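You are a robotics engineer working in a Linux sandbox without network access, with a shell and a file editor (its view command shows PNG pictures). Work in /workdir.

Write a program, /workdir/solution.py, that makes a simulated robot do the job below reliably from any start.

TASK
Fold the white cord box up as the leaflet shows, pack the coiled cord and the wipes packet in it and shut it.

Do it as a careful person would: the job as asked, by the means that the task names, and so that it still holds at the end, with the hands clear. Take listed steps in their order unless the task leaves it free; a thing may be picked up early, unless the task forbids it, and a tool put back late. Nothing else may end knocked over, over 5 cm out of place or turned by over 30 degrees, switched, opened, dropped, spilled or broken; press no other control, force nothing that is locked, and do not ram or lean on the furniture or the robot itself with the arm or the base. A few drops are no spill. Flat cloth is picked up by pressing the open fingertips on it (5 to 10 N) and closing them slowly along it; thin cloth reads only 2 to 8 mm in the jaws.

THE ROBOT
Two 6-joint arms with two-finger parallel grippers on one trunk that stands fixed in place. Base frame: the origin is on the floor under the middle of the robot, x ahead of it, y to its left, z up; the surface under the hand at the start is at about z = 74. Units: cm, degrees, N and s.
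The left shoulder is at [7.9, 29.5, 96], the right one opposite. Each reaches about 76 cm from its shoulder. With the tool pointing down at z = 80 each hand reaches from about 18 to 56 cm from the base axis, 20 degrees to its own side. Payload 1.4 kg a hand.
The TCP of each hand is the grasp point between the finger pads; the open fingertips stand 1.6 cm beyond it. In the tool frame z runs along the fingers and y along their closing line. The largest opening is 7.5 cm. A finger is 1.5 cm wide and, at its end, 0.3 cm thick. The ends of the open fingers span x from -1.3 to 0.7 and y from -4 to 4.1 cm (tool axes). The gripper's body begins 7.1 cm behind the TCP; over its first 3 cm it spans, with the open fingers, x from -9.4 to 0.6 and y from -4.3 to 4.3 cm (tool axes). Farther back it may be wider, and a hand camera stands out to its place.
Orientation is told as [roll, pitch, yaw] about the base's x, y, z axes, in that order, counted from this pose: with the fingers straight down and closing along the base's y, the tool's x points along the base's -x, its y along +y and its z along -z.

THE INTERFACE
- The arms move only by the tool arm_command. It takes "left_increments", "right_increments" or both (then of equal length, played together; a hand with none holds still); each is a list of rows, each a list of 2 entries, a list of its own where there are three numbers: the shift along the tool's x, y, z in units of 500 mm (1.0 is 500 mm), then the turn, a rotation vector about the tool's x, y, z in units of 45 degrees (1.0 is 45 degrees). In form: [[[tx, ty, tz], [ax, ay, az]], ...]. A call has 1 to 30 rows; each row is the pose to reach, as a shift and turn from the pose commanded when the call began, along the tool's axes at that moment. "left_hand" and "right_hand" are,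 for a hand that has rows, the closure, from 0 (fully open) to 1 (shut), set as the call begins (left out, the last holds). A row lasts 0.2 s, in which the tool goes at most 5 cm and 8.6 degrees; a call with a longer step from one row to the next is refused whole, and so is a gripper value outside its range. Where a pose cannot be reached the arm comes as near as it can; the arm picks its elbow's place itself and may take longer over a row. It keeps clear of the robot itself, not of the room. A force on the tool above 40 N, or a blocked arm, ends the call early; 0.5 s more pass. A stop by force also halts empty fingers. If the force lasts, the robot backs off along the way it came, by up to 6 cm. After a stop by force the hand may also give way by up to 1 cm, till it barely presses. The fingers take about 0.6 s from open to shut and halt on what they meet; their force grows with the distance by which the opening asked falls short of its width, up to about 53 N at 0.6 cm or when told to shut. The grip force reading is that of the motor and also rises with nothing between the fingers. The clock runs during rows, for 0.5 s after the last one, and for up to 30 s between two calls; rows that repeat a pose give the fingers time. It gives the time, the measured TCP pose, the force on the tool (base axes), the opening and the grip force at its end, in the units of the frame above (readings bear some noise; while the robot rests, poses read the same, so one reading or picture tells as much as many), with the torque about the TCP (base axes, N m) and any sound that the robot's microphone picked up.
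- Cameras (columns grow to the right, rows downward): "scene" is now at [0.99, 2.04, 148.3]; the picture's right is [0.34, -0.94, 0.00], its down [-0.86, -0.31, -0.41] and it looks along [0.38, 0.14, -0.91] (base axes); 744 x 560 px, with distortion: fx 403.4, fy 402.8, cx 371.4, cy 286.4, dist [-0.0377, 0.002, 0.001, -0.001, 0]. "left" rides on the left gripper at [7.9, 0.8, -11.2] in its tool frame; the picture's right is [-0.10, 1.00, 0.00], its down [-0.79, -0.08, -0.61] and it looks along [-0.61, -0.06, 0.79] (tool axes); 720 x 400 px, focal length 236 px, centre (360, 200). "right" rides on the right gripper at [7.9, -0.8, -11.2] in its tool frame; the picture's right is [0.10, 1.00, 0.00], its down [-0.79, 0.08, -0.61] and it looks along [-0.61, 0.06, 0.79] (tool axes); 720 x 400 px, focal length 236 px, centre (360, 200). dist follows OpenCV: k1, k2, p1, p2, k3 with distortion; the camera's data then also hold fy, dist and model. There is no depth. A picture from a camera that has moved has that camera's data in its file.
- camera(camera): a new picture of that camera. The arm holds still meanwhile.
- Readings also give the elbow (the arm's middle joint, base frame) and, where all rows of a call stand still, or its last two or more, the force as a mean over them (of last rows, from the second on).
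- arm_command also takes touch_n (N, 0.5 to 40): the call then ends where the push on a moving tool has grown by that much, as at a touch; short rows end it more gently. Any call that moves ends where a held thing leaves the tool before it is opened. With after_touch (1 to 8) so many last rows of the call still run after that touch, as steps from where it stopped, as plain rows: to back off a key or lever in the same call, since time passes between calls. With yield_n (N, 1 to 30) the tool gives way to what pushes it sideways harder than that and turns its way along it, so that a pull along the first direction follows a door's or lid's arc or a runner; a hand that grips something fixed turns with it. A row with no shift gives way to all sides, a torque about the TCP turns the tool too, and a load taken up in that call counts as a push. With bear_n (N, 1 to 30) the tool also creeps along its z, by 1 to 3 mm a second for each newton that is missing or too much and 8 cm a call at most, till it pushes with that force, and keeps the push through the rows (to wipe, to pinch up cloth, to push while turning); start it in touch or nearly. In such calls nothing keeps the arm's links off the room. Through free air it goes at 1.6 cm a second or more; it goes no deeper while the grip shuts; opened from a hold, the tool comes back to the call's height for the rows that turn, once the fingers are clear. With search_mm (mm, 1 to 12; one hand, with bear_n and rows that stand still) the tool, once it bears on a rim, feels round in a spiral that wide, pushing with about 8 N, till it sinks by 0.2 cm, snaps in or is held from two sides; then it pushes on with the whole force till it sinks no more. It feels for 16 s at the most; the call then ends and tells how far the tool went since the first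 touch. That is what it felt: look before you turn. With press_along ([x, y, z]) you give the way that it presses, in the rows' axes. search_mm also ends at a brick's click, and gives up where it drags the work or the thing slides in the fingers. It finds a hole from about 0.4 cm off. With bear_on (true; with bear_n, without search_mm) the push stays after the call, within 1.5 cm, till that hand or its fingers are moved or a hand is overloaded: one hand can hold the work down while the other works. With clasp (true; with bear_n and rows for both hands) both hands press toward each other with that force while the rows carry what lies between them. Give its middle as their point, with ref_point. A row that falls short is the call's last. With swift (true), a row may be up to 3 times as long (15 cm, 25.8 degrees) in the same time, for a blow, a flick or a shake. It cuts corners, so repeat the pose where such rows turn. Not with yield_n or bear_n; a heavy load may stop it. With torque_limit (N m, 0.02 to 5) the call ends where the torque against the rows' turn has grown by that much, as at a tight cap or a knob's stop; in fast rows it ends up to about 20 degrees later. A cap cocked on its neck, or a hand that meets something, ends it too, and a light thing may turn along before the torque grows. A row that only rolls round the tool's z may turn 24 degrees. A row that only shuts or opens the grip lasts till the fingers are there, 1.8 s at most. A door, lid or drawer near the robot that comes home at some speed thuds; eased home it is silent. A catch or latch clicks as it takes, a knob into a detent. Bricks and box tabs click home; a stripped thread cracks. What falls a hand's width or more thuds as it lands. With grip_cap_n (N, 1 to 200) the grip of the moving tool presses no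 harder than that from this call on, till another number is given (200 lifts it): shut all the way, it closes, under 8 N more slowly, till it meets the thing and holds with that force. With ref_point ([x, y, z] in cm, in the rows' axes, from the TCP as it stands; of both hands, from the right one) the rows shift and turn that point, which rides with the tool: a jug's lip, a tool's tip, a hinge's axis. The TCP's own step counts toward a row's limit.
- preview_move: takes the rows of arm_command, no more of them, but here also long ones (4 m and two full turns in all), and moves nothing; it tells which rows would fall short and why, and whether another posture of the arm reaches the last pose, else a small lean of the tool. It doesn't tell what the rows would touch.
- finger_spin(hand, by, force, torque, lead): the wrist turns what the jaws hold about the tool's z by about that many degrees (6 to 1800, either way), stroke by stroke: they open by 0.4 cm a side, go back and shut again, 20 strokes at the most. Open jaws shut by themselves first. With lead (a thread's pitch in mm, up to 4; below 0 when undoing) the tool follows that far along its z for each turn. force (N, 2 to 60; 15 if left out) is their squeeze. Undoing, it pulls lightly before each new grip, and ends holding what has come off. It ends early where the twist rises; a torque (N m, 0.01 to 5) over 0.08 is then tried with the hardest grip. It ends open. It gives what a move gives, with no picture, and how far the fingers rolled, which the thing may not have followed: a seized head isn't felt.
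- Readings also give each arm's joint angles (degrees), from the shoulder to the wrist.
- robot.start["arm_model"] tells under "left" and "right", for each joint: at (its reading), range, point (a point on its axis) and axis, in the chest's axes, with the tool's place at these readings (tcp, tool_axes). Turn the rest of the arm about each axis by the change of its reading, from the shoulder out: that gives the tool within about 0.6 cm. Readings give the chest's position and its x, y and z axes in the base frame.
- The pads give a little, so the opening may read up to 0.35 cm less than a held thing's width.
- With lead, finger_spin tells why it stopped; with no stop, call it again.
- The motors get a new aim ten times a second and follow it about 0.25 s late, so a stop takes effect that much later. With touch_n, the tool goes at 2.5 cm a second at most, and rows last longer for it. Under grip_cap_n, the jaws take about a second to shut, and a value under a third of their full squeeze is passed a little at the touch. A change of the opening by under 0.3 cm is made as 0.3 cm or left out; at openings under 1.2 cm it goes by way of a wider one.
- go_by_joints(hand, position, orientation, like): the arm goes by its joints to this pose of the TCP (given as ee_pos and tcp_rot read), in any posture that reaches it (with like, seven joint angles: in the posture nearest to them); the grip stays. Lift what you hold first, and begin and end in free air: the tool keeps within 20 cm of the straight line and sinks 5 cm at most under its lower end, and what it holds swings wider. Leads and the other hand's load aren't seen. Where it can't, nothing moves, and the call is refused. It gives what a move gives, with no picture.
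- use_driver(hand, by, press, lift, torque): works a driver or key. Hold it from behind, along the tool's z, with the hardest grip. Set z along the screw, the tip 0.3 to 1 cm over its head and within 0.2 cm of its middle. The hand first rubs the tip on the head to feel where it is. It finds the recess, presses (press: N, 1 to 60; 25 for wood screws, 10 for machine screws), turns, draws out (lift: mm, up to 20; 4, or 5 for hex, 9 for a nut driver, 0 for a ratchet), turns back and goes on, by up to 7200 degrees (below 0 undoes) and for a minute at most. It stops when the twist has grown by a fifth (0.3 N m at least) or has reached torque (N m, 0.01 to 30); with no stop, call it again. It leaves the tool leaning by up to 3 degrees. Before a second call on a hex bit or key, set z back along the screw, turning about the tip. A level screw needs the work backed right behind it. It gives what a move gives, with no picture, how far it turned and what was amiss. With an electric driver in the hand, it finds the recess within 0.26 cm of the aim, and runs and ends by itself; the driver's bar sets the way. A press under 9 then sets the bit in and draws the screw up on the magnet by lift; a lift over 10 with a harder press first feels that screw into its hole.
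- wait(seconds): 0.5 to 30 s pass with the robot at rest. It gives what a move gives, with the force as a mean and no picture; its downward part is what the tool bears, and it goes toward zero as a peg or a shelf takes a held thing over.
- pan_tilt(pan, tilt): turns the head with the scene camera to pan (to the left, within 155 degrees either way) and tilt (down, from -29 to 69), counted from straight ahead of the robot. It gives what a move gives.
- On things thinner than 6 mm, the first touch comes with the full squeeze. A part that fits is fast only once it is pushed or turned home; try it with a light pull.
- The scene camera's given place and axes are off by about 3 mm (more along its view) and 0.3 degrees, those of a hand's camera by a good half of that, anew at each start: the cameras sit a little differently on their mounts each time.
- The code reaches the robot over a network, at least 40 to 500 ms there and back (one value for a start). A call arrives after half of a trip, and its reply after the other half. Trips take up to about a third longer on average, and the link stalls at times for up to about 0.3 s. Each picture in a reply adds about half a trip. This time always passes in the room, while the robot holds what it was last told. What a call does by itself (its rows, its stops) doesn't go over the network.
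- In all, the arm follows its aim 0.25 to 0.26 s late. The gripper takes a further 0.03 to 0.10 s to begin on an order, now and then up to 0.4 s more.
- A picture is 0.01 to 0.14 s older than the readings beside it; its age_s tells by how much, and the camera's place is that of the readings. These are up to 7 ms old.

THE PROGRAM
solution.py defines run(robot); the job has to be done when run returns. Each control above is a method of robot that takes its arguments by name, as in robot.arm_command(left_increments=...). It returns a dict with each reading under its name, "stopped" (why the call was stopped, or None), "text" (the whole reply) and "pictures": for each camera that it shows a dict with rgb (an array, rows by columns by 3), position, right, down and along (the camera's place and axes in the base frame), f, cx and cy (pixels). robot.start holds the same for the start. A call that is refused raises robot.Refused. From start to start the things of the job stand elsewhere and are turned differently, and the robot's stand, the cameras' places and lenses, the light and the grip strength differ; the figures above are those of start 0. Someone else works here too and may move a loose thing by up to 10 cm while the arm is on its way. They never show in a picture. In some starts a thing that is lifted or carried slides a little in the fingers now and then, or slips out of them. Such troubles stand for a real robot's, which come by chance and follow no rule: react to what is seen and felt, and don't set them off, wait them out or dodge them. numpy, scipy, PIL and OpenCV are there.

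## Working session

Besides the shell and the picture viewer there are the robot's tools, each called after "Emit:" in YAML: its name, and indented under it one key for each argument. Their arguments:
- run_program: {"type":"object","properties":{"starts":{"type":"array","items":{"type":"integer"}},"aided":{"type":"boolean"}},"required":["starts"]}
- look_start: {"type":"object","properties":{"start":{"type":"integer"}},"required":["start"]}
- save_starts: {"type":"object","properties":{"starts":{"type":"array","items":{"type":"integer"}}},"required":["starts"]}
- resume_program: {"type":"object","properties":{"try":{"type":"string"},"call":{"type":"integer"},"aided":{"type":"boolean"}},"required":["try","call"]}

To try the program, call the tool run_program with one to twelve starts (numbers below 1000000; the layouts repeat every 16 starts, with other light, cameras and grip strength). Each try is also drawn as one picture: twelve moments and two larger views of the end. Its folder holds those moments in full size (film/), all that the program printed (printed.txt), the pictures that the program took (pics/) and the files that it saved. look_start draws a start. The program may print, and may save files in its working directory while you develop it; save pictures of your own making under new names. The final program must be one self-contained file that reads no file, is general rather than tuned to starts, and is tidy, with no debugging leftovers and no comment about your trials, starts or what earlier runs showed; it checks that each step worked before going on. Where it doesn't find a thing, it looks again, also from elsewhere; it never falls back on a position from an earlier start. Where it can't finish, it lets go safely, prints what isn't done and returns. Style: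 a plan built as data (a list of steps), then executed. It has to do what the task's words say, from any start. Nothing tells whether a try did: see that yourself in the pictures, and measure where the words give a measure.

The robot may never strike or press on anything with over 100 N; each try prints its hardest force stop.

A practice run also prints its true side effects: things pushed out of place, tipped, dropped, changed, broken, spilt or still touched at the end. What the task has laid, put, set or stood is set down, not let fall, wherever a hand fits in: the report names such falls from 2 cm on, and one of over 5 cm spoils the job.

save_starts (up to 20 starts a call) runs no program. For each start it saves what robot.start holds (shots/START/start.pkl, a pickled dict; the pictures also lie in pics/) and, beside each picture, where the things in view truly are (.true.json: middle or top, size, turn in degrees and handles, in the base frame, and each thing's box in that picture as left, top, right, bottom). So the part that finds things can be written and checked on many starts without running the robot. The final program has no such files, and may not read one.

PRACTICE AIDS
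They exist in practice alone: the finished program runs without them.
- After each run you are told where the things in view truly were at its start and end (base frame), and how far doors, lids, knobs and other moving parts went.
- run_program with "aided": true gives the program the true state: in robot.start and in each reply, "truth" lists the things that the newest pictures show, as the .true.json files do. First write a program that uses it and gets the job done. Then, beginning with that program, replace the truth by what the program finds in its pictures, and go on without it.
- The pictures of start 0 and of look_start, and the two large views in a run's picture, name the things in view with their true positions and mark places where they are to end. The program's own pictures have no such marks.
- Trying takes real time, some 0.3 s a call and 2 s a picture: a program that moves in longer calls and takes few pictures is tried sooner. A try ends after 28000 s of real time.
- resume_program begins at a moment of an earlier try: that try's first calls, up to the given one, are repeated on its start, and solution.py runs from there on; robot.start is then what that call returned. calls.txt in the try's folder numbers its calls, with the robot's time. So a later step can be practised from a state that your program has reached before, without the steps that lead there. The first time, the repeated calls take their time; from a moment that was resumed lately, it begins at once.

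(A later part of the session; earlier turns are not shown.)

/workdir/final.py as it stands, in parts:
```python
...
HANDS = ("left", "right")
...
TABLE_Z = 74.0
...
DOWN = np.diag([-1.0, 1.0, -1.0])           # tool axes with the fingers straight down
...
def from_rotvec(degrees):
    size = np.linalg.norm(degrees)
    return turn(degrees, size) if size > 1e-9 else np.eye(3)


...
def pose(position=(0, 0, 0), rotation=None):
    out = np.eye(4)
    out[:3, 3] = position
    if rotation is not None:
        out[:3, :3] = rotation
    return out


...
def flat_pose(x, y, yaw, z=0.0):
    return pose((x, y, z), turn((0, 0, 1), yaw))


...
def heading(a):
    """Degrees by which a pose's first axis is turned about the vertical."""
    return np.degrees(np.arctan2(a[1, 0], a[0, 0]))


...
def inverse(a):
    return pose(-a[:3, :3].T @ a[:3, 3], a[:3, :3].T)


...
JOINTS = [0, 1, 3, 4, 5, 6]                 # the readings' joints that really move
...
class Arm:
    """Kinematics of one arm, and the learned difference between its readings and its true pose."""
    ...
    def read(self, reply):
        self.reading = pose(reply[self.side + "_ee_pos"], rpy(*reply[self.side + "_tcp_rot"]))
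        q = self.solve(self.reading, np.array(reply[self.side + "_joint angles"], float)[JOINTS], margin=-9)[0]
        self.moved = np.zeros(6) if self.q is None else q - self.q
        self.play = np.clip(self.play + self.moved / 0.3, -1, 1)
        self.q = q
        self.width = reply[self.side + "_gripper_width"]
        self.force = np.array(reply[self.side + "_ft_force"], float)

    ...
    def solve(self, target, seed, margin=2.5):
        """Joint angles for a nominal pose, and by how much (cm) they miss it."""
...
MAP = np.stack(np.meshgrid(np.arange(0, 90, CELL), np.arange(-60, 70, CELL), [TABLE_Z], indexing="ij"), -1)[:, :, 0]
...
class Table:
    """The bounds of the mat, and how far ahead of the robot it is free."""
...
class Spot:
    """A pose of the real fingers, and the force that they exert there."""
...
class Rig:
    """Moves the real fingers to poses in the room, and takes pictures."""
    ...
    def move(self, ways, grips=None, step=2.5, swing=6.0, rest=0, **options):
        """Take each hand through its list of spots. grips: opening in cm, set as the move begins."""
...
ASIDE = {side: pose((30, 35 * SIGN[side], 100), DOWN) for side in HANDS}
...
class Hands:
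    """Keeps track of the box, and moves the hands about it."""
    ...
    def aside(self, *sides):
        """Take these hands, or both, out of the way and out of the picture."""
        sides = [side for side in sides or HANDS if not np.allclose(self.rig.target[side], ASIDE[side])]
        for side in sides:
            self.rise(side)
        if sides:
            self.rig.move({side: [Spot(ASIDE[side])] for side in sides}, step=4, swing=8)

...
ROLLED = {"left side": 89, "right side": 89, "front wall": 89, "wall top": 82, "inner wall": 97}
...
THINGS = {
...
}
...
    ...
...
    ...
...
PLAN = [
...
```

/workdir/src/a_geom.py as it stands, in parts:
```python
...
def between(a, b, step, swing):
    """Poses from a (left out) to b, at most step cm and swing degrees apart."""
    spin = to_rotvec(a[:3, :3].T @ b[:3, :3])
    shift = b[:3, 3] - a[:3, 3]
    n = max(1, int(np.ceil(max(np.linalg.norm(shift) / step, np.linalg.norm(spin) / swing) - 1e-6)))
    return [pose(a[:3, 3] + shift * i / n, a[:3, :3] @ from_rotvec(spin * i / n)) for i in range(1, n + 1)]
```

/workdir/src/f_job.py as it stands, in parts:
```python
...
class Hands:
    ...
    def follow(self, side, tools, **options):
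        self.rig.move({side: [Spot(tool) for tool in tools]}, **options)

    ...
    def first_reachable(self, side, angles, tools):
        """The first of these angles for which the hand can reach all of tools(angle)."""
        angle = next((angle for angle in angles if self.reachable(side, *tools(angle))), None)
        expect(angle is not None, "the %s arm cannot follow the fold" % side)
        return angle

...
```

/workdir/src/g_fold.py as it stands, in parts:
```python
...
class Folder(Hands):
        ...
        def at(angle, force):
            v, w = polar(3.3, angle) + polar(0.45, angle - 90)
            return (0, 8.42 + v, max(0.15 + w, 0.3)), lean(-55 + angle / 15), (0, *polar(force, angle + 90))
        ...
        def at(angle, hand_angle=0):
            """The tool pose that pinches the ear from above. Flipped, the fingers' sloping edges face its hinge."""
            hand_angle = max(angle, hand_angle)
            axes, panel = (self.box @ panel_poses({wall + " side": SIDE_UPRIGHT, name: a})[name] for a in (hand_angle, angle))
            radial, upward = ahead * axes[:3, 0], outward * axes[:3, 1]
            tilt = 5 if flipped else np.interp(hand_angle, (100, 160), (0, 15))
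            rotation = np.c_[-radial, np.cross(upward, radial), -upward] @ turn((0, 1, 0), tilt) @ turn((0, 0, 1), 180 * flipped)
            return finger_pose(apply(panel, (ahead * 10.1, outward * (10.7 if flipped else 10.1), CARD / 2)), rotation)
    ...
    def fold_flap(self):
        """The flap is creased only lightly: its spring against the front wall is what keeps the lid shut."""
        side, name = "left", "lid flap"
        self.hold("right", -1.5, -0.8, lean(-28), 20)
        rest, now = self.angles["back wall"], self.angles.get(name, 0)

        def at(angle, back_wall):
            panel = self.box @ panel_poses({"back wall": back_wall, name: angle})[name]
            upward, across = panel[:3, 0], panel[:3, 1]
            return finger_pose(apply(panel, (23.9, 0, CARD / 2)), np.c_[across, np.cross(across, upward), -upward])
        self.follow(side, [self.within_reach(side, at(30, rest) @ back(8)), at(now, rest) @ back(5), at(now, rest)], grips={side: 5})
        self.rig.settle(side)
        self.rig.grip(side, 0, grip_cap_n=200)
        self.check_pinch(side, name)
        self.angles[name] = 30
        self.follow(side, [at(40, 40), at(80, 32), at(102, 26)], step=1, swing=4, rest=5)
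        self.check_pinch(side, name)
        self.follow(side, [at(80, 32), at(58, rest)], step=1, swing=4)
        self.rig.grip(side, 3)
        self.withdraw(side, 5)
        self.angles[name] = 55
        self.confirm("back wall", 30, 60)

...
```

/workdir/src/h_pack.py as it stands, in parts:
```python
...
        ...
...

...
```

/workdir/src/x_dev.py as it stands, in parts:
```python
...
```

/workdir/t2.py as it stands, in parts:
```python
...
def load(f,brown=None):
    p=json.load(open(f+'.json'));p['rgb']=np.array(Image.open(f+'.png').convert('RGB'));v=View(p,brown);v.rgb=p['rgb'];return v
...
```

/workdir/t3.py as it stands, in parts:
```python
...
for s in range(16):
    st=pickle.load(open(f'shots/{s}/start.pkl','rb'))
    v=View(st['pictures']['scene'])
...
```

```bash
        self.approach({"right": [self.grip_at("right", (-3.5, 7, 9), lean(-58))]}, 0)
        self.go("right", ((-3.5, 5.85, 6), lean(-58)))
        self.rig.settle("right", within=0.15)
        self.go("right", ((-3.5, 5.85, 5.1), lean(-58)), ((-3.5, 5.85, 5.1), lean(-58), (0, 0, -8)), step=0.4)
        self.locate()
        rest = self.angles["back wall"]
        self.guesses = [SHUT] + [{"back wall": wall, "lid": lid, "lid flap": 60} for wall in (45, 55) for lid in (0, 20, 45)]

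        def at(back_wall, lid, flap, roll, gap=-0.35):
            """The leading fingertip on the flap, and the opening at which the other one is on the lid."""
            poses = panel_poses({"back wall": back_wall, "lid": lid, "lid flap": flap})
            point = apply(poses["lid flap"], (25.6, 0, -gap))
            across = np.array([np.cos(np.radians(roll)), 0, np.sin(np.radians(roll))])
            opening = min(6, apply(inverse(poses["lid"]), point)[2] / -(poses["lid"][:3, 2] @ across)) if flap > 90 else 5.5
            return self.spot(side, (0, point[0], point[2]), lean(roll), NO_PUSH, (0, -opening / 2, 0)).pose, opening

        def on_lid(angle, radius, roll):
            u, _, w = apply(panel_poses({"back wall": 90, "lid": angle})["lid"], (10.92 + radius, 0, 0))
            return Spot(self.spot(side, (0, u, w), lean(roll), NO_PUSH, (0, opening / 2, 0)).pose, (0, 0, -4))
        self.follow(side, [at(rest, 0, 58, -45, 4)[0], at(rest, 0, 58, -45, 0.5)[0]], grips={side: 5.5})
        for state in ((55, 0, 55, -35), (62, 3, 60, -28), (68, 4, 72, -24), (72, 5, 88, -22), (80, 7, 97, -20),
                      (89, 12, 100, -14), (90, 24, 102, -6), (90, 36, 104, 2), (90, 48, 106, 9),
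                      (89, 56, 110, 13), (88, 64, 112, 15), (87, 70, 112, 15), (87, 75, 108, 15)):
            tool, opening = at(*state)
            self.rig.press_to(side, tool, opening, limit=10)
        self.rig.move({side: [on_lid(78, 6.6, 8), on_lid(82, 7.2, 0)]}, step=0.6)
        self.withdraw("right", 8)
        self.rig.move({side: [on_lid(86, 7.4, -6), on_lid(89, 7.5, -12)]}, step=0.6, rest=3)
        self.rise(side, 12)
        self.aside()
        self.rig.wait(3)
        self.locate()
        expect(self.angles["back wall"] + self.angles["lid"] > 172, "the lid stands open")
P
cat > src/h_pack.py <<'P'


# ---------------------------------------------------------------- carrying and packing

SIGHTS = (((2, 6, 10), (0, 0, 0)), ((6, 10, 5), (-35, 0, 0)), ((-2, 9, 4.5), (-25, -10, -40)),
          ((2, 2, 4.5), (-20, 0, 30)), ((-2, 3, 4.5), (-10, -15, 0)), ((8, 6, 4.5), (-10, -20, -20)))
STEEP_SIGHTS = (((-1, 12, 4), (-55, 0, 0)), ((1, 7, 4), (0, 0, -90)), ((1, 5, 4), (0, 0, -150)), ((-3, 6, 4), (0, 0, 45)))
CLASPS = ((4.0, 13.27, -5), (-14.0, 8.17, -12))     # u, v and roll of the fingertips at the flat blank's edges


class Thing:
    """What goes in the box: which hand takes it, where and how (in its own frame), and its place in the box."""

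    def __init__(self, side, tip, pitch, opening, width, half_size, parking, packed):
        self.side, self.tip, self.pitch, self.opening, self.width = side, tip, pitch, opening, width
        self.footprint = np.array([(x, y, 0) for x in (-1, 0, 1) for y in (-1, 0, 1)]) * (*half_size, 0)
        self.parking, self.packed = parking, packed


THINGS = {
    "cord": Thing("left", (0, -CORD_RADIUS, 0.3), 0, 4.0, CORD_WALL, (4.2, 4.2), (47, 42), flat_pose(0.6, -3.0, 180, CARD)),
    "wipes": Thing("right", (0, 0, 0.45), -10, 6.5, WIPES_SIZE[1], (3.5, 3.3), (52, -22), flat_pose(-0.3, 4.75, 0, CARD)),
}


class Job(Folder):
    """Lays out the work, moves the box between its working places, and packs it."""

    def __init__(self, robot):
        super().__init__(robot)
        self.table = None
        self.places = {}
        self.loose = list(THINGS)
        self.taken_from = None              # (hand, tool pose) while the cord or the wipes are held

    def survey(self):
        self.rig.move({side: [Spot(ASIDE[side])] for side in HANDS}, step=4)
        self.locate()
        self.rig.camera_lift += camera_lift(self.view, self.box)
        self.locate()
        self.table = table = Table(self.view, self.box)
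        x = max(33, table.near + 7)
        self.places = {"flat": flat_pose(np.clip(33, table.near + 4, table.far - 28), max(0, table.right + 21), 0, TABLE_Z),
                       "sideways": flat_pose(x, -1, 90, TABLE_Z),
                       "farther out": flat_pose(max(x, 38), -6, 90, TABLE_Z),
                       "packing": flat_pose(x, 3 + 0.85 * (x - 33), 90, TABLE_Z)}
        for name in THINGS:
            self.find(name)

    def sight_hand(self, side, sights):
        """The arm's readings are some degrees off: learn by how much from the hand's pictures of the flat blank."""
        self.locate()
        before, arm = self.box, self.rig.arms[side]
        frame = flat_pose(*np.clip(self.box[:2, 3], (35, -3), (41, 6)), 0, TABLE_Z) @ mirror(side)
        known, served = len(arm.sightings), 0
        for tip, angles in sights:
            tool = self.leant(side, frame @ finger_pose(tip, rpy(*angles)) @ mirror(side), 20)
            if tool is not None:
                self.follow(side, [tool], grips={side: 7.5}, step=4, swing=8)
                served += self.rig.sight(side, self.box, {})
        self.aside()
        self.locate()
        if not close_to(before, self.box, 0.2, 0.5):
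            del arm.sightings[known:]
            raise Failure("the blank has been moved")
        expect(served >= len(sights) - 2, "the %s hand's camera does not make out the blank" % side)

    # ------------------------------------------------------------ the box

    def arrange(self, place):
        """See that the box stands at a working place, with nothing lying in the way of the work to come."""
        goal = self.places[place]
        for _ in range(7):
            self.locate()
            if any(self.clear_away(name, place) for name in self.loose):
                continue
            if close_to(self.box, goal, 2.0, 4.5):
                return
            if self.angles.get("right side", 0) < 45:
                self.carry_blank(goal)
            elif self.angles.get("inner wall", 0) < 70:
                self.slide_box(goal, self.side_grip(0), 3.5, 200)
            else:
                self.slide_box(goal, self.front_grip(), 4, 20)
            self.aside()
        raise Failure("the box does not come to its working place")

    def way(self, start, goal):
        """The box's poses from one place to another, kept off the leaflet."""
        way = between(start, goal, 0.8, 2)
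        ends = [max(corners[:, 0].max() for corners in panel_corners(box, self.angles)) for box in [start] + way]
        far = max(self.table.far - 1, ends[0], ends[-1])
        return [pose((min(0, far - end), 0, 0)) @ box for box, end in zip(way, ends[1:])]

    def carry_blank(self, goal):
        """Clasp the flat blank by two opposite edges and carry it as far toward the goal as the hands reach."""
        def grip(side, box, clasp, gap, height):
            u, v, roll = clasp
            twist = -0.4 * SIGN[side] * heading(box)
            return mirror(side) @ finger_pose((u, v + gap, height), lean(roll, 0, twist)) @ mirror(side)

        def fits(box, clasp):
            tools = {side: box @ grip(side, box, clasp, 0, 1.2) for side in HANDS}
            return all(tool[0, 3] > 24 and self.leant(side, tool, 12) is not None for side, tool in tools.items())

        def go(spots, **options):
            """spots: (the blank's pose, gap, height, inward push, downward push)"""
            self.rig.move({side: [Spot(self.within_reach(side, box @ grip(side, box, clasp, gap, height)),
                                       box[:3, :3] @ (0, -SIGN[side] * inward, -downward))
                                  for box, gap, height, inward, downward in spots] for side in HANDS}, **options)
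        way = [self.box] + self.way(self.box, goal)
        clasp, way = max(((clasp, list(takewhile(lambda box: fits(box, clasp), way))) for clasp in CLASPS), key=lambda c: len(c[1]))
        expect(len(way) > 1, "the hands cannot clasp the blank where it lies")
        self.approach({side: [grip(side, self.box, clasp, 1, 7)] for side in HANDS}, 0)
        start, end = self.box, way[-1]
        go([(start, 1, 1.5, 0, 0)])
        self.rig.settle(*HANDS)
        go([(start, 0.7, 0, 0, 2), (start, 0, 0, 8, 2), (start, 0, 1.2, 8, 0)], step=0.4)
        go([(box, 0, 1.2, 8, 0) for box in way[1:]])
        go([(end, 0, 0.3, 8, 0), (end, 0.3, 0.3, 0, 0), (end, 1, 0.6, 0, 0)], step=0.4)
        self.box = end

    def slide_box(self, goal, grip, opening, force):
        self.take_wall("right", grip, opening, force)
        self.follow("right", [self.within_reach("right", up(0.35) @ box @ grip) for box in [self.box] + self.way(self.box, goal)])
        self.follow("right", [self.within_reach("right", goal @ grip)])
        self.rig.grip("right", opening - 0.5, grip_cap_n=200)
        self.box = goal

    # ------------------------------------------------------------ the cord and the wipes

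    def spot_thing(self, name, view, lift=0.0):
        """The thing's pose in a view, turned to suit the hand that takes it; or None."""
        found = find_cord(view, lift) if name == "cord" else find_wipes(view, self.table.cells, lift)
        return found if found is None or -85 < heading(found) < 95 else found @ flat_pose(0, 0, 180)

    def find(self, name):
        """Look in the last picture, then through the hands, then with the head turned."""
        views = chain([self.view], map(self.rig.hand_view, HANDS), map(self.rig.scene_view, HEAD_TURNS[::-1]))
        found = next((found for found in (self.spot_thing(name, view) for view in views) if found is not None), None)
        expect(found is not None, "the %s cannot be seen" % name)
        return found

    def clear_away(self, name, place):
        """Move a thing out of the space that the card and the hands will sweep. Tells if it had to be moved."""
        thing, lying, boxes = THINGS[name], self.find(name), [self.box]
        for goal in dropwhile(lambda other: other != place, self.places):
            boxes += self.way(boxes[-1], self.places[goal])
        hands = apply(self.places["flat"], [(-20, 29, 0), (13, 29, 0), (13, -29, 0), (-20, -29, 0)])
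        swept = on_map([hands] + [corners for box in boxes[::2] for corners in panel_corners(box, self.angles)])
        bare = find_mat(self.view) | (np.linalg.norm(MAP - lying[:3, 3], axis=2) < 6.5)
        room = np.minimum(distance_to(swept | (MAP[..., 0] < 29)), distance_to(~bare) + 1)
        sites = MAP[np.linalg.norm(MAP[..., :2] - thing.parking, axis=2) < 22]
        sites = sites[np.linalg.norm(sites[:, :2] - self.rig.arms[thing.side].points[0, :2], axis=1) < 49.5]
        clearances = np.minimum(look_up(room, sites[:, None] + thing.footprint).min(axis=1), 3.5)
        best = np.argmax(clearances - 0.03 * np.linalg.norm(sites[:, :2] - thing.parking, axis=1))
        if look_up(room, apply(lying, thing.footprint)).min() > min(1.5, clearances[best] - 1):
            return False
        grip = self.pick_up(name, lying, 0)
        self.put_down(name, [pose(sites[best]) @ grip], thing.opening)
        return True

    def pick_up(self, name, lying, pitch):
        """Gives the tool's pose in the thing's frame."""
        thing = THINGS[name]
        side, grip = thing.side, finger_pose(thing.tip, lean(0, pitch))
        for _ in range(4):
            self.follow(side, [self.within_reach(side, up(7) @ lying @ grip)], grips={side: thing.opening}, step=4, swing=8)
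            before, lying = lying, self.spot_thing(name, self.rig.hand_view(side))
            expect(lying is not None, "the %s no longer lie there" % name)
            if close_to(before, lying @ flat_pose(0, 0, 180), 2, 30):
                lying = lying @ flat_pose(0, 0, 180)
            if close_to(before, lying, 2, 30):
                break
        tool = self.within_reach(side, lying @ grip)
        self.follow(side, [self.within_reach(side, up(3) @ tool)])
        self.rig.settle(side)
        self.follow(side, [tool], step=1.0)
        self.rig.grip(side, 0, grip_cap_n=12)
        self.check_held(name)
        self.taken_from, self.rig.carrying = (side, tool), True
        self.rise(side, 8)
        return inverse(lying) @ tool

    def check_held(self, name):
        thing = THINGS[name]
        expect(-0.6 < self.rig.arms[thing.side].width - thing.width < 0.6, "the hand does not hold the " + name)

    def put_down(self, name, tools, opening):
        """Carry the thing over these tool poses, and set it down at the last."""
        side = THINGS[name].side
        self.follow(side, [self.within_reach(side, up(7) @ tool) for tool in tools])
        self.check_held(name)
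        self.rig.settle(side)
        self.follow(side, [self.within_reach(side, tools[-1])], step=1.0)
        self.release(side, opening)
        self.aside()

    def release(self, side, opening):
        self.taken_from, self.rig.carrying = None, False
        self.rig.grip(side, opening, grip_cap_n=200)
        self.rise(side)

    def is_packed(self, name):
        found = self.spot_thing(name, self.view, CARD)
        return found is not None and (np.abs(apply(inverse(self.box), found[:3, 3])[:2]) < (3.5, 7)).all()

    def pack(self, name):
        thing = THINGS[name]
        if name in self.loose:
            self.loose.remove(name)
        grip = self.pick_up(name, self.find(name), thing.pitch)
        self.locate()
        tool = self.box @ thing.packed @ grip
        round_the_lid = [pose((self.box[0, 3] + 14 - tool[0, 3], y - tool[1, 3], 0)) @ tool
                         for y in (self.rig.target[thing.side][1, 3], tool[1, 3])] if thing.side == "left" else []
        self.put_down(name, round_the_lid + [tool], thing.width + 1.0)
        self.locate()
        expect(self.is_packed(name), "the %s did not end in the box" % name)

    def let_go(self):
        """After a failed step: put back what is carried, free the fingers, and take the hands aside."""
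        self.rig.start_over()
        if self.taken_from:
            side, tool = self.taken_from
            self.rig.carrying = False
            if self.rig.grip(side, 0) > 0.5:
                self.rise(side)
                self.follow(side, [self.within_reach(side, up(7) @ tool), tool])
            self.release(side, min(7.5, self.rig.arms[side].width + 2))
        for side, arm in self.rig.arms.items():
            if apply(self.rig.target[side], (0, 0, TIP))[2] < TABLE_Z + 21:
                if arm.width > 0.08:
                    self.rig.grip(side, min(7.5, arm.width + 2), grip_cap_n=200)
                self.withdraw(side, 7)
        self.aside()
P
cat > src/i_plan.py <<'P'


# ---------------------------------------------------------------- the plan

ATTEMPTS = 4
PLAN = [
    # what is done, where the box has to stand for it, how, and with what
    ("find the blank, the cord and the wipes", None, Job.survey),
    ("gauge the left hand", None, Job.sight_hand, "left", SIGHTS),
    ("gauge the right hand", None, Job.sight_hand, "right", SIGHTS),
    ("gauge the left hand in steep poses", "flat", Job.sight_hand, "left", STEEP_SIGHTS),
    ("gauge the right hand in steep poses", "flat", Job.sight_hand, "right", STEEP_SIGHTS),
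    ("fold up the right side", "flat", Job.fold_side, "right"),
    ("fold up the left side", "flat", Job.fold_side, "left"),
    ("fold in the right back ear", "flat", Job.fold_ear, "right", "back"),
    ("fold in the left back ear", "flat", Job.fold_ear, "left", "back"),
    ("fold in the left front ear", "sideways", Job.fold_ear, "left", "front"),
    ("fold in the right front ear", "sideways", Job.fold_ear, "right", "front"),
    ("roll the front wall over the ears", "sideways", Job.roll_front_wall),
    ("click the tabs home", None, Job.click_tabs),
    ("raise the back wall and the lid", "farther out", Job.raise_lid),
    ("fold the lid's right wing", "farther out", Job.fold_wing, "right"),
    ("fold the lid's left wing", "farther out", Job.fold_wing, "left"),
    ("fold the lid's flap", "farther out", Job.fold_flap),
    ("pack the cord", "packing", Job.pack, "cord"),
    ("pack the wipes", "packing", Job.pack, "wipes"),
    ("shut the lid", "packing", Job.shut_lid),
]


def attempt(job, words, place, action, *arguments):
    """Try a step once. Tells if it worked; if not, the hands have let go."""
    try:
        if place:
            job.arrange(place)
        action(job, *arguments)
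        job.guesses = []
        return True
    except (Failure, job.rig.robot.Refused) as failure:
        print("Could not %s: %s." % (words, failure))
    for _ in range(ATTEMPTS):
        try:
            job.let_go()
            break
        except (Failure, job.rig.robot.Refused) as failure:
            print("Could not let go: %s." % failure)
    return False


def execute(job, plan):
    for index, step in enumerate(plan):
        if not any(attempt(job, *step) for _ in range(ATTEMPTS)):
            print("Not done: %s." % "; ".join(words for words, *_ in plan[index:]))
            return
    print("The box is folded, packed and shut.")


def run(robot):
    execute(Job(robot), PLAN)
P
sed -i 's/^from itertools import product/from itertools import chain, dropwhile, product, takewhile/' src/a_geom.py
cat > src/x_dev.py <<'P'


# ======== DEV
import pickle, time, sys, traceback
np.set_printoptions(precision=2, suppress=True, linewidth=200)
SHORT={'left side':'Ls','right side':'Rs','left front ear':'Lf','right front ear':'Rf','left back ear':'Lb','right back ear':'Rb','front wall':'F','wall top':'T','inner wall':'I','back wall':'B','lid':'D','left lid wing':'Lw','right lid wing':'Rw','lid flap':'P'}
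DEV={'job':None,'truth':None,'step':-1,'t0':time.time()}
LOG=open('log.txt','w',buffering=1)
def log(*a): print(*a,file=LOG)
_print=print
def print(*a,**k):
    _print(*a,**k)
    if 'file' not in k: _print('##',*a,file=LOG)
def truth_box(truth):
    T={t['name'][15:]:t for t in truth if t['name'].startswith('white cord box')}
    a=[];b=[]
    for n,p in (('left side',(0,8.42)),('right side',(0,-8.42)),('front wall',(-6.27,0)),('back wall',(6.23,0))):
        if n in T: a.append(p);b.append(T[n]['pivot'][:2])
    a.append((0,0));b.append(T['']['centre'][:2])
    a=np.array(a);b=np.array(b);A=a-a.mean(0);B=b-b.mean(0)
    yaw=np.degrees(np.arctan2((A[:,0]*B[:,1]-A[:,1]*B[:,0]).sum(),(A*B).sum()))
    c=b.mean(0)-turn((0,0,1),yaw)[:2,:2]@a.mean(0)
    return c[0],c[1],yaw
def told(things=False):
    tr=DEV['truth'];s=''
    if tr:
        T={t['name'][15:]:t for t in tr if t['name'].startswith('white cord box')}
        s+=' '.join('%s%.0f'%(SHORT[n],T[n]['now']) for n in SHORT if n in T and abs(T[n]['now'])>1.5)
        if '' in T: s+=' | %.1f %.1f %.1f y%.1f t%s'%(*T['']['centre'],truth_box(tr)[2],T['']['tilt'])
        if things:
            for t in tr:
                if t['name'] in('coiled cord','wipes packet'): s+=' %s(%.1f %.1f %.1f y%.0f t%s)'%(t['name'][0].upper(),*t['centre'],t['yaw'],t['tilt'])
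    return s
def where():
    f=sys._getframe(2);out=[]
    while f:
        if isinstance(f.f_locals.get('self'),Hands) and f.f_code.co_name[0]!='<' and f.f_code.co_name not in('go','follow'): out.append('%s:%d'%(f.f_code.co_name,f.f_lineno))
        f=f.f_back
    return '>'.join(x if i==len(out[:3])-1 or i==0 else x.split(':')[0] for i,x in enumerate(out[:3][::-1]))
class Counted:
    def __init__(s,robot,n=0): s.r=robot;s.n=n;s.start=robot.start;s.Refused=robot.Refused
    def __getattr__(s,k):
        f=getattr(s.r,k)
        def g(**kw):
            r=f(**kw);s.n+=1
            if r.get('truth'): DEV['truth']=r['truth']
            DEV['sides']=[h for h in HANDS if h+'_increments' in kw];DEV['kind']=k
            for l in re.findall('heard.*',r['text']): log('   SOUND',s.n,l[:100]);DEV.setdefault('sounds',[]).append((s.n,l[7:40]))
            if r.get('stopped'): log('   STOP',s.n,r['stopped'][:150])
            return r
        return g
_take=Rig.take
def take(self,reply):
    r=_take(self,reply);job=DEV['job']
    if job is not None and job.box is not None and DEV['kind']=='arm_command':
        s='';w=where()
        for h in DEV['sides']:
            a=self.arms[h];F=job.frame@mirror(h);t=np.linalg.inv(F)@a.true_pose()@[0,0,TIP,1];e=F[:3,:3].T@self.tip_error(h);p=F[:3,:3].T@a.push
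            s+=' %s(%.1f %.1f %.1f) e(%.1f %.1f %.1f) p(%.0f %.0f %.0f) w%.2f'%(h[0],*t[:3],*e,*p,a.width)
        log(self.robot.n,w,s,'|',told('pack' in w or 'pick' in w or 'put_down' in w))
    return r
Rig.take=take
_locate=Hands.locate
def locate(self):
    _locate(self)
    log(self.rig.robot.n,'LOC %.1f %.1f y%.1f'%(*self.box[:2,3],heading(self.box)),' '.join('%s%.0f'%(SHORT[n],self.angles[n]) for n in SHORT if n in self.angles),'||',told(True))
Hands.locate=locate
_sight=Rig.sight
def sight(self,side,box,angles):
    a=self.arms[side];g=a.seen_pose(a.q,a.play,a.error);ok=_sight(self,side,box,angles)
    if ok:
        d=inverse(g)@a.sightings[-1][2];e=inverse(a.seen_pose(a.q,a.play,a.error))@a.sightings[-1][2]
        log(self.robot.n,'SIGHT',side,to_rotvec(d[:3,:3]).round(1),d[:3,3].round(2),'after',to_rotvec(e[:3,:3]).round(1),e[:3,3].round(2))
    else: log(self.robot.n,'SIGHT',side,'failed')
    return ok
Rig.sight=sight
_spot=Job.spot_thing
def spot_thing(self,name,view,lift=0.0):
    f=_spot(self,name,view,lift)
    if view is not self.view or f is None or lift: log(self.rig.robot.n,'THING',name,None if f is None else '%.1f %.1f y%.0f'%(*f[:2,3],heading(f)),'||',told(True).split('|')[-1])
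    return f
Job.spot_thing=spot_thing
def save(job,index):
    r=job.rig
    st=dict(n=r.robot.n,index=index,arms={s:a.__dict__ for s,a in r.arms.items()},rig={k:v for k,v in r.__dict__.items() if k not in('arms','robot')},
            job={k:v for k,v in job.__dict__.items() if k not in('rig','view','table')},table=job.table and job.table.__dict__)
    pickle.dump(st,open('ck_%02d.pkl'%index,'wb'))
_attempt=attempt
def attempt(job,*step):
    i=[p[0] for p in PLAN].index(step[0]) if step[0] in [p[0] for p in PLAN] else 99
    log('==== step',i,step[0],'call',job.rig.robot.n,'t %.0f'%(time.time()-DEV['t0']))
    if i>=STOP: raise SystemExit
    ok=_attempt(job,*step)
    log('==== end',i,ok,told(True))
    if ok: save(job,i+1)
    else:
        DEV['fails']=DEV.get('fails',0)+1;print('  at call',job.rig.robot.n,told());save(job,100+i)
        if DEV['fails']>=MAXFAIL: raise SystemExit
    return ok
def run(robot):
    if STATE:
        import base64,zlib
        st=pickle.loads(zlib.decompress(base64.b64decode(STATE)))
        job=Job.__new__(Job);job.__dict__.update(st['job']);job.view=None
        job.table=Table.__new__(Table);job.table.__dict__.update(st['table'])
        rig=job.rig=Rig.__new__(Rig);rig.__dict__.update(st['rig']);rig.robot=Counted(robot,st['n']);rig.arms={}
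        for s,d in st['arms'].items():
            rig.arms[s]=Arm.__new__(Arm);rig.arms[s].__dict__.update(d)
        first=st['index']%100
    else: job=Job(Counted(robot));first=0
    DEV['job']=job
    try:
        if 'exp' in globals(): exp(job,first)
        else: execute(job,PLAN[first:])
    except SystemExit: pass
    except Exception: print(traceback.format_exc()[-900:])
    print('calls',job.rig.robot.n,told(True),DEV.get('sounds'))
P
cat > mk.sh <<'P'
# mk.sh final | mk.sh [checkpoint file] ; env STOP, MAXFAIL, EXP
cat src/[a-i]_*.py > final.py
if [ "$1" = final ]; then cp final.py solution.py; python3 -c "import solution"; exit; fi
cat final.py src/x_dev.py $EXP > solution.py
echo "STOP=${STOP:-100};MAXFAIL=${MAXFAIL:-4}" >> solution.py
python3 - "$1" <<'Q'
import sys,base64,zlib,pickle
f=sys.argv[1]
if f:
    b=open(f,'rb').read();print('resume at call',pickle.loads(b)['n'])
    open('solution.py','a').write('\nSTATE=%r\n'%base64.b64encode(zlib.compress(b)))
else: open('solution.py','a').write('\nSTATE=None\n')
Q
cd /tmp && python3 -c "import runpy;runpy.run_path('/workdir/solution.py')"
P
mv src/x_common.py old/x_common2.py; bash mk.sh; wc -l final.py; python3 -m pyflakes final.py 2>&1 | head
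```

```text
1518 final.py
python3.13: No module named pyflakes
```

```bash
cd /workdir && cat > mock.py <<'P'
import pickle,json,sys,time,traceback
src=open('final.py').read()
exec(src)
NEAR={1:26,6:30}
FAR=[61,74,63,67,69,67,78,69,62,63,69,64,69,64,63,69]
class Mock:
    class Refused(Exception): pass
    def __init__(s,st):
        s.start=st;s.arms={h:Arm(h,st) for h in HANDS};s.w={h:7.5 for h in HANDS};s.n=0;s.rows=0
    def reply(s):
        r={'stopped':None,'text':''};s.n+=1
        for h,a in s.arms.items():
            r[h+'_ee_pos']=a.command[:3,3];r[h+'_tcp_rot']=Rotation.from_matrix(a.command[:3,:3]@DOWN).as_euler('xyz',degrees=True)
            q=np.zeros(7);q[JOINTS]=a.q;r[h+'_joint angles']=q;r[h+'_gripper_width']=s.w[h];r[h+'_ft_force']=[0,0,0]
        return r
    def arm_command(s,**k):
        for h,a in s.arms.items():
            if h+'_increments' in k:
                c=a.command;s.rows+=len(k[h+'_increments'])
                for t,r in k[h+'_increments']:
                    a.command=c@pose(np.array(t)*50,from_rotvec(np.array(r)*45));a.q,_=a.solve(a.command,a.q,margin=0)
            if h+'_hand' in k: s.w[h]=7.5*(1-k[h+'_hand'])
        return s.reply()
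    def wait(s,**k): return s.reply()
_expect=expect
def expect(c,m):
    if 'reach' in m or 'follow' in m or 'clasp' in m: _expect(c,m)
def settle(self,*a,**k): pass
Rig.settle=settle;Rig.sight=lambda *a:True;Rig.hand_view=lambda *a:None
Rig.press_to=lambda self,side,tool,opening,limit,within=0:self.move({side:[Spot(tool)]},{side:opening})
RES={'side':80,'ear':91,'wing':88,'back wall':43}
def confirm(self,name,lo,hi):
    self.aside()
    if name=='inner wall': self.angles.update(ROLLED)
    else: self.angles[name]=RES.get(name,RES.get(name.split()[-1]))
    self.angles.setdefault('lid',0)
Hands.confirm=confirm;Hands.locate=lambda s:None;Hands.measure=lambda s,n:10
Job.spot_thing=lambda s,n,v,l=0:(lambda f:f if -85<heading(f)<95 else f@flat_pose(0,0,180))(s.lying[n])
_pd=Job.put_down
def put_down(s,name,tools,o):
    _pd(s,name,tools,o);s.lying[name]=flat_pose(*(tools[-1]@inverse(s.g))[:2,3],heading(tools[-1]@inverse(s.g)),TABLE_Z);OUT.append('%s->%s'%(name[0],s.lying[name][:2,3].round().astype(int)))
Job.put_down=put_down
_pu=Job.pick_up
def pick_up(s,*a): s.g=_pu(s,*a);return s.g
Job.pick_up=pick_up
_cb=Job.carry_blank
def cb(s,g): _cb(s,g);OUT.append('carry->%s %.0f'%(s.box[:2,3].round().astype(int),heading(s.box)))
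Job.carry_blank=cb
RIGHT={8:-20,9:-20}
for s in map(int,sys.argv[1:]) if sys.argv[1:] else range(16):
    st=pickle.load(open(f'shots/{s}/start.pkl','rb'));tr={t['name']:t for t in json.load(open(f'shots/{s}/pics/000_scene.true.json'))['things']}
    for c in HANDS: tr={**{t['name']:t for t in json.load(open(f'shots/{s}/pics/000_{c}.true.json'))['things']},**tr}
    job=Job(Mock(st));OUT=[];t0=time.time()
    job.rig.move({side: [Spot(ASIDE[side])] for side in HANDS}, step=4)
    b=tr['white cord box'];job.box=flat_pose(*b['centre'][:2],(b['yaw']+90+180)%360-180,TABLE_Z)
    job.lying={n:flat_pose(*tr[k]['centre'][:2],tr[k]['yaw'],TABLE_Z) for n,k in(('cord','coiled cord'),('wipes','wipes packet'))}
    table=job.table=Table.__new__(Table);table.near=NEAR.get(s,20);table.far=FAR[s];table.right=RIGHT.get(s,min(-24,job.lying['wipes'][1,3]-5))
    def find_mat(v): return (MAP[...,0]>table.near)&(MAP[...,0]<table.far)&(MAP[...,1]>table.right)&(MAP[...,1]<48)
    import inspect,textwrap
    a=src.index('        x = max(33, table.near + 7)');exec(textwrap.dedent(src[a:src.index('        for name in THINGS',a)]).replace('self','job'))
    for st in PLAN[1:]:
        try:
            if st[1]: job.arrange(st[1])
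            st[2](job,*st[3:])
        except Failure as e:
            OUT.append('FAIL[%s: %s @%s]'%(st[0],e,[f.lineno for f in traceback.extract_tb(e.__traceback__)][1:3]));job.let_go()
            if 'wall' in st[0]: job.angles.update(ROLLED)
    print(s,job.rig.robot.n,job.rig.robot.rows,'%.0fs'%(time.time()-t0),' '.join(OUT),flush=True)
P
timeout 550 python3 mock.py 4 0 6
```

```text
4 341 2777 4s c->[47 42] w->[ 55 -22] carry->[33  0] -0 c->[36  4] w->[28  3]Traceback (most recent call last):
  File "/workdir/mock.py", line 64, in <module>
    st[2](job,*st[3:])
    ~~~~~^^^^^^^^^^^^^
  File "<string>", line 1138, in fold_wing
KeyError: 'back wall'
```

```bash
cd /workdir && python3 - <<'P'
s=open('src/h_pack.py').read()
s=s.replace('''        for goal in dropwhile(lambda other: other != place, self.places):
''','''        for goal in [place] + ["sideways"] * (place == "flat"):
''')
open('src/h_pack.py','w').write(s)
s=open('mock.py').read()
s=s.replace("if 'wall' in st[0]: job.angles.update(ROLLED)","job.angles.update(ROLLED if 'roll' in st[0] else {'back wall':43,'lid':0} if 'raise' in st[0] else {})")
open('mock.py','w').write(s)
P
sed -i 's/chain, dropwhile, product/chain, product/' src/a_geom.py; bash mk.sh; timeout 550 python3 mock.py
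```

```text
0 150 1203 3s c->[37 42] w->[ 53 -18] carry->[39  9] 55 FAIL[gauge the left hand in steep poses: the hands cannot clasp the blank where it lies @[1303, 47]] FAIL[gauge the right hand in steep poses: the hands cannot clasp the blank where it lies @[1303, 47]] FAIL[fold up the right side: the hands cannot clasp the blank where it lies @[1303, 47]] FAIL[fold up the left side: the hands cannot clasp the blank where it lies @[1303, 47]] FAIL[fold in the right back ear: the hands cannot clasp the blank where it lies @[1303, 47]] FAIL[fold in the left back ear: the hands cannot clasp the blank where it lies @[1303, 47]] carry->[39  8] 59 FAIL[fold in the left front ear: the hands cannot clasp the blank where it lies @[1303, 47]] FAIL[fold in the right front ear: the hands cannot clasp the blank where it lies @[1303, 47]] FAIL[roll the front wall over the ears: the hands cannot clasp the blank where it lies @[1303, 47]] FAIL[raise the back wall and the lid: the left arm cannot reach [15.2  8.4 89.2] @[1116, 891]] FAIL[fold the lid's flap: the left arm cannot reach [38.  13.  83.7] @[1181, 894]] c->[36  4] w->[28  3] FAIL[shut the lid: the right arm cannot reach [41. -1. 84.] @[1191, 944]]
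1 338 2745 4s c->[47 42] w->[ 53 -27] carry->[33  0] 0 FAIL[fold the lid's flap: the left arm cannot reach [38.  13.  83.7] @[1181, 894]] c->[36  4] w->[28  3]
2 338 2753 4s c->[47 42] w->[ 53 -18] carry->[33  0] -0 FAIL[fold the lid's flap: the left arm cannot reach [38.  13.  83.7] @[1181, 894]] c->[36  4] w->[28  3]
3 341 2761 4s c->[47 42] w->[ 53 -20] carry->[33  0] 0 c->[36  4] w->[28  3]
4 341 2776 4s c->[47 42] w->[ 53 -20] carry->[33  0] -0 c->[36  4] w->[28  3]
5 341 2768 4s c->[47 42] w->[ 53 -19] carry->[33  0] 0 c->[36  4] w->[28  3]
6 341 2811 4s c->[47 42] w->[ 54 -22] carry->[34  0] 0 c->[40  7] w->[32  6]
7 341 2768 4s c->[47 42] w->[ 53 -20] carry->[33  0] 0 c->[36  4] w->[28  3]
8 338 2747 4s c->[47 42] w->[ 52 -16] carry->[33  1] -0 FAIL[fold the lid's flap: the left arm cannot reach [38.  13.  83.7] @[1181, 894]] c->[36  4] w->[28  3]
9 338 2757 4s c->[47 42] w->[ 52 -16] carry->[33  1] -0 FAIL[fold the lid's flap: the left arm cannot reach [38.  13.  83.7] @[1181, 894]] c->[36  4] w->[28  3]
10 341 2780 4s c->[47 42] w->[ 54 -26] carry->[33  0] -0 c->[36  4] w->[28  3]
11 341 2769 4s c->[47 42] w->[ 53 -22] carry->[33  0] 0 c->[36  4] w->[28  3]
12 341 2764 4s c->[47 42] w->[ 53 -21] carry->[33  0] -0 c->[36  4] w->[28  3]
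13 330 2625 4s c->[47 42] w->[ 53 -22] FAIL[fold the lid's flap: the left arm cannot reach [38.  13.  83.7] @[1181, 894]] c->[36  4] w->[28  3]
14 338 2729 4s c->[47 42] w->[ 53 -18] carry->[33  0] -0 FAIL[fold the lid's flap: the left arm cannot reach [38.  13.  83.7] @[1181, 894]] c->[36  4] w->[28  3]
15 338 2724 4s c->[47 42] w->[ 53 -22] carry->[33  0] -0 FAIL[fold the lid's flap: the left arm cannot reach [38.  13.  83.7] @[1181, 894]] c->[36  4] w->[28  3]
```

```bash
cd /workdir && python3 - <<'P'
s=open('src/h_pack.py').read()
s=s.replace('''        way = [self.box] + self.way(self.box, goal)
        clasp, way = max(((clasp, list(takewhile(lambda box: fits(box, clasp), way))) for clasp in CLASPS), key=lambda c: len(c[1]))
        expect(len(way) > 1, "the hands cannot clasp the blank where it lies")
''','''        abreast = pose((0, goal[1, 3] - self.box[1, 3], 0)) @ self.box
        ways = self.way(self.box, goal), self.way(self.box, abreast) + self.way(abreast, goal)
        choices = [(clasp, list(takewhile(lambda box: fits(box, clasp), [self.box] + way))) for clasp in CLASPS for way in ways]
        choices = [(clasp, way) for clasp, way in choices if len(way) > 1]
        expect(choices, "the hands cannot clasp the blank where it lies")
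        clasp, way = min(choices, key=lambda choice: len(between(choice[1][-1], goal, 0.8, 2)))
''')
open('src/h_pack.py','w').write(s)
s=open('src/g_fold.py').read()
s=s.replace('''        self.follow(side, [at(40, 40), at(80, 32), at(102, 26)], step=1, swing=4, rest=5)
''','''        lowered = self.first_reachable(side, range(26, 8, -2), lambda back_wall: [at(102, back_wall + 2)])
        self.follow(side, [at(40, 40), at(80, 32), at(102, lowered)], step=1, swing=4, rest=5)
''')
open('src/g_fold.py','w').write(s)
P
bash mk.sh; timeout 550 python3 mock.py 0 1 2 8
```

```text
0 357 3046 5s c->[37 42] w->[ 53 -18] carry->[39  9] 55 carry->[39  0] 55 carry->[33  0] -0 c->[36  4] w->[28  3]
1 341 2782 4s c->[47 42] w->[ 53 -27] carry->[33  0] 0 c->[36  4] w->[28  3]
2 341 2790 4s c->[47 42] w->[ 53 -18] carry->[33  0] -0 c->[36  4] w->[28  3]
8 341 2784 4s c->[47 42] w->[ 52 -16] carry->[33  1] -0 c->[36  4] w->[28  3]
```

Emit:
run_program:
  starts: [4]
  aided: true

```text
start 4: the program ran to its end; ended at 1031 s after 656 calls; force stops 0; side effects: none; picture: runs/058_start4/film.png
truly, at the start (base frame, cm): white cord box middle [37.6, 4.7, 74.1], turned -91.0 degrees; coiled cord middle [48.0, 26.0, 74.8], turned 103.0 degrees; white cord box inside top [37.8, 4.7, 74.3], turned -91.0 degrees; wipes packet middle [33.4, -21.0, 74.8], turned 142.0 degrees; white cord box right front ear middle [28.6, -6.0, 74.1], turned to -0.0 degrees (shut 90.0, open 0.0); white cord box right side middle [37.5, -6.1, 74.1], turned to -0.0 degrees (shut 90.0, open 0.0); white cord box right back ear middle [46.0, -6.1, 74.1], turned to 0.0 degrees (shut 90.0, open 0.0); white cord box front wall middle [29.0, 4.8, 74.1], turned to -0.0 degrees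 (shut 90.0, open 0.0); white cord box left front ear middle [28.9, 15.5, 74.1], turned to -0.0 degrees (shut 90.0, open 0.0); white cord box wall top middle [26.3, 4.8, 74.1], turned to -0.0 degrees (shut 90.0, open 0.0); white cord box inner wall middle [23.6, 4.8, 74.1], turned to 0.0 degrees (shut 90.0, open 0.0); white cord box left side middle [37.7, 15.5, 74.1], turned to -0.0 degrees (shut 90.0, open 0.0); white cord box back wall middle [46.2, 4.6, 74.1], turned to -0.0 degrees (shut 90.0, open 0.0); white cord box right lid wing middle [54.5, -5.2, 74.1], turned to 0.0 degrees (shut 90.0, open 0.0); white cord box left back ear middle [46.3, 15.3, 74.1], turned to 0.0 degrees (shut 90.0, open 0.0); white cord box lid middle [54.3, 4.5, 74.1], turned to -0.0 degrees (shut 90.0, open 0.0)
truly, at the end (base frame, cm): white cord box middle [31.4, 2.7, 74.1], turned -1.0 degrees; coiled cord middle [34.9, 3.5, 75.1], turned -8.0 degrees; white cord box inside top [31.5, 2.9, 74.3], turned -1.0 degrees; wipes packet middle [26.8, 2.7, 75.1], turned -90.0 degrees; white cord box lid flap middle [31.9, 22.6, 85.0], turned to 52.0 degrees (shut 90.0, open 0.0); white cord box left lid wing middle [23.7, 17.2, 81.5], turned to 84.0 degrees (shut 90.0, open 0.0); white cord box lid middle [31.8, 17.7, 79.9], turned to -0.3 degrees (shut 90.0, open 0.0); orange patch cord middle [34.3, -41.0, 74.2]; white cord box right lid wing middle [39.9, 16.8, 81.5], turned to 85.8 degrees (shut 90.0, open 0.0); blue patch cord middle [33.9, -50.4, 74.2]; orange plug middle [47.9, -38.6, 74.5], turned -90.0 degrees; orange plug middle [47.9, -43.4, 74.5], turned -90.0 degrees; blue plug middle [47.5, -48.0, 74.5], turned -90.0 degrees; white cord box back wall middle [31.6, 10.9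, 75.5], turned to 33.6 degrees (shut 90.0, open 0.0); white cord box left back ear middle [25.8, 8.7, 76.6], turned to 90.3 degrees (shut 90.0, open 0.0); blue plug middle [47.5, -52.8, 74.5], turned -90.0 degrees
truly, parts that move: white cord box right front ear turns from 90 (shut) to 0 (open) degrees: -0 at the start, -7.1 to 153.7 on the way, 89.6 at the end; white cord box right side turns from 90 (shut) to 0 (open) degrees: -0 at the start, -0 to 138 on the way, 88.7 at the end; white cord box right back ear turns from 90 (shut) to 0 (open) degrees: 0 at the start, -7.1 to 163 on the way, 89.5 at the end; white cord box front wall turns from 90 (shut) to 0 (open) degrees: -0 at the start, -0 to 98 on the way, 89.5 at the end; white cord box left front ear turns from 90 (shut) to 0 (open) degrees: -0 at the start, -7 to 164.2 on the way, 89.6 at the end; white cord box wall top turns from 90 (shut) to 0 (open) degrees: -0 at the start, -0 to 95.9 on the way, 79.3 at the end; white cord box inner wall turns from 90 (shut) to 0 (open) degrees: 0 at the start, 0 to 111 on the way, 99.7 at the end; white cord box left side turns from 90 (shut) to 0 (open) degrees: -0 at the start, -0.2 to 137.9 on the way, 88.6 at the end
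Could not fold up the left side: the box has been moved.
  at call 172 Rs75 | 32.2 -1.4 74.2 y4.8 t0
Could not click the tabs home: the tabs have not clicked.
  at call 462 Rf90 Lb90 F90 T73 I106 | 31.8 -0.1 74.1 y85.8 t0
Could not fold the lid's right wing: the right lid wing rests at 82 degrees.
  at call 541 Lf90 F90 T79 I100 | 36.9 -6.1 74.1 y90.0 t0
Could not pack the wipes: the wipes did not end in the box.
  at call 656 Lb90 B34 Lw84 Rw86 P52 | 31.4 2.7 74.1 y88.2 t0
calls 656 Lb90 B34 Lw84 Rw86 P52 | 31.4 2.7 74.1 y88.2 t0 C(34.9 3.5 75.1 y-8 t0) W(26.8 2.7 75.1 y-90 t0) [(473, 'click, click')]
```

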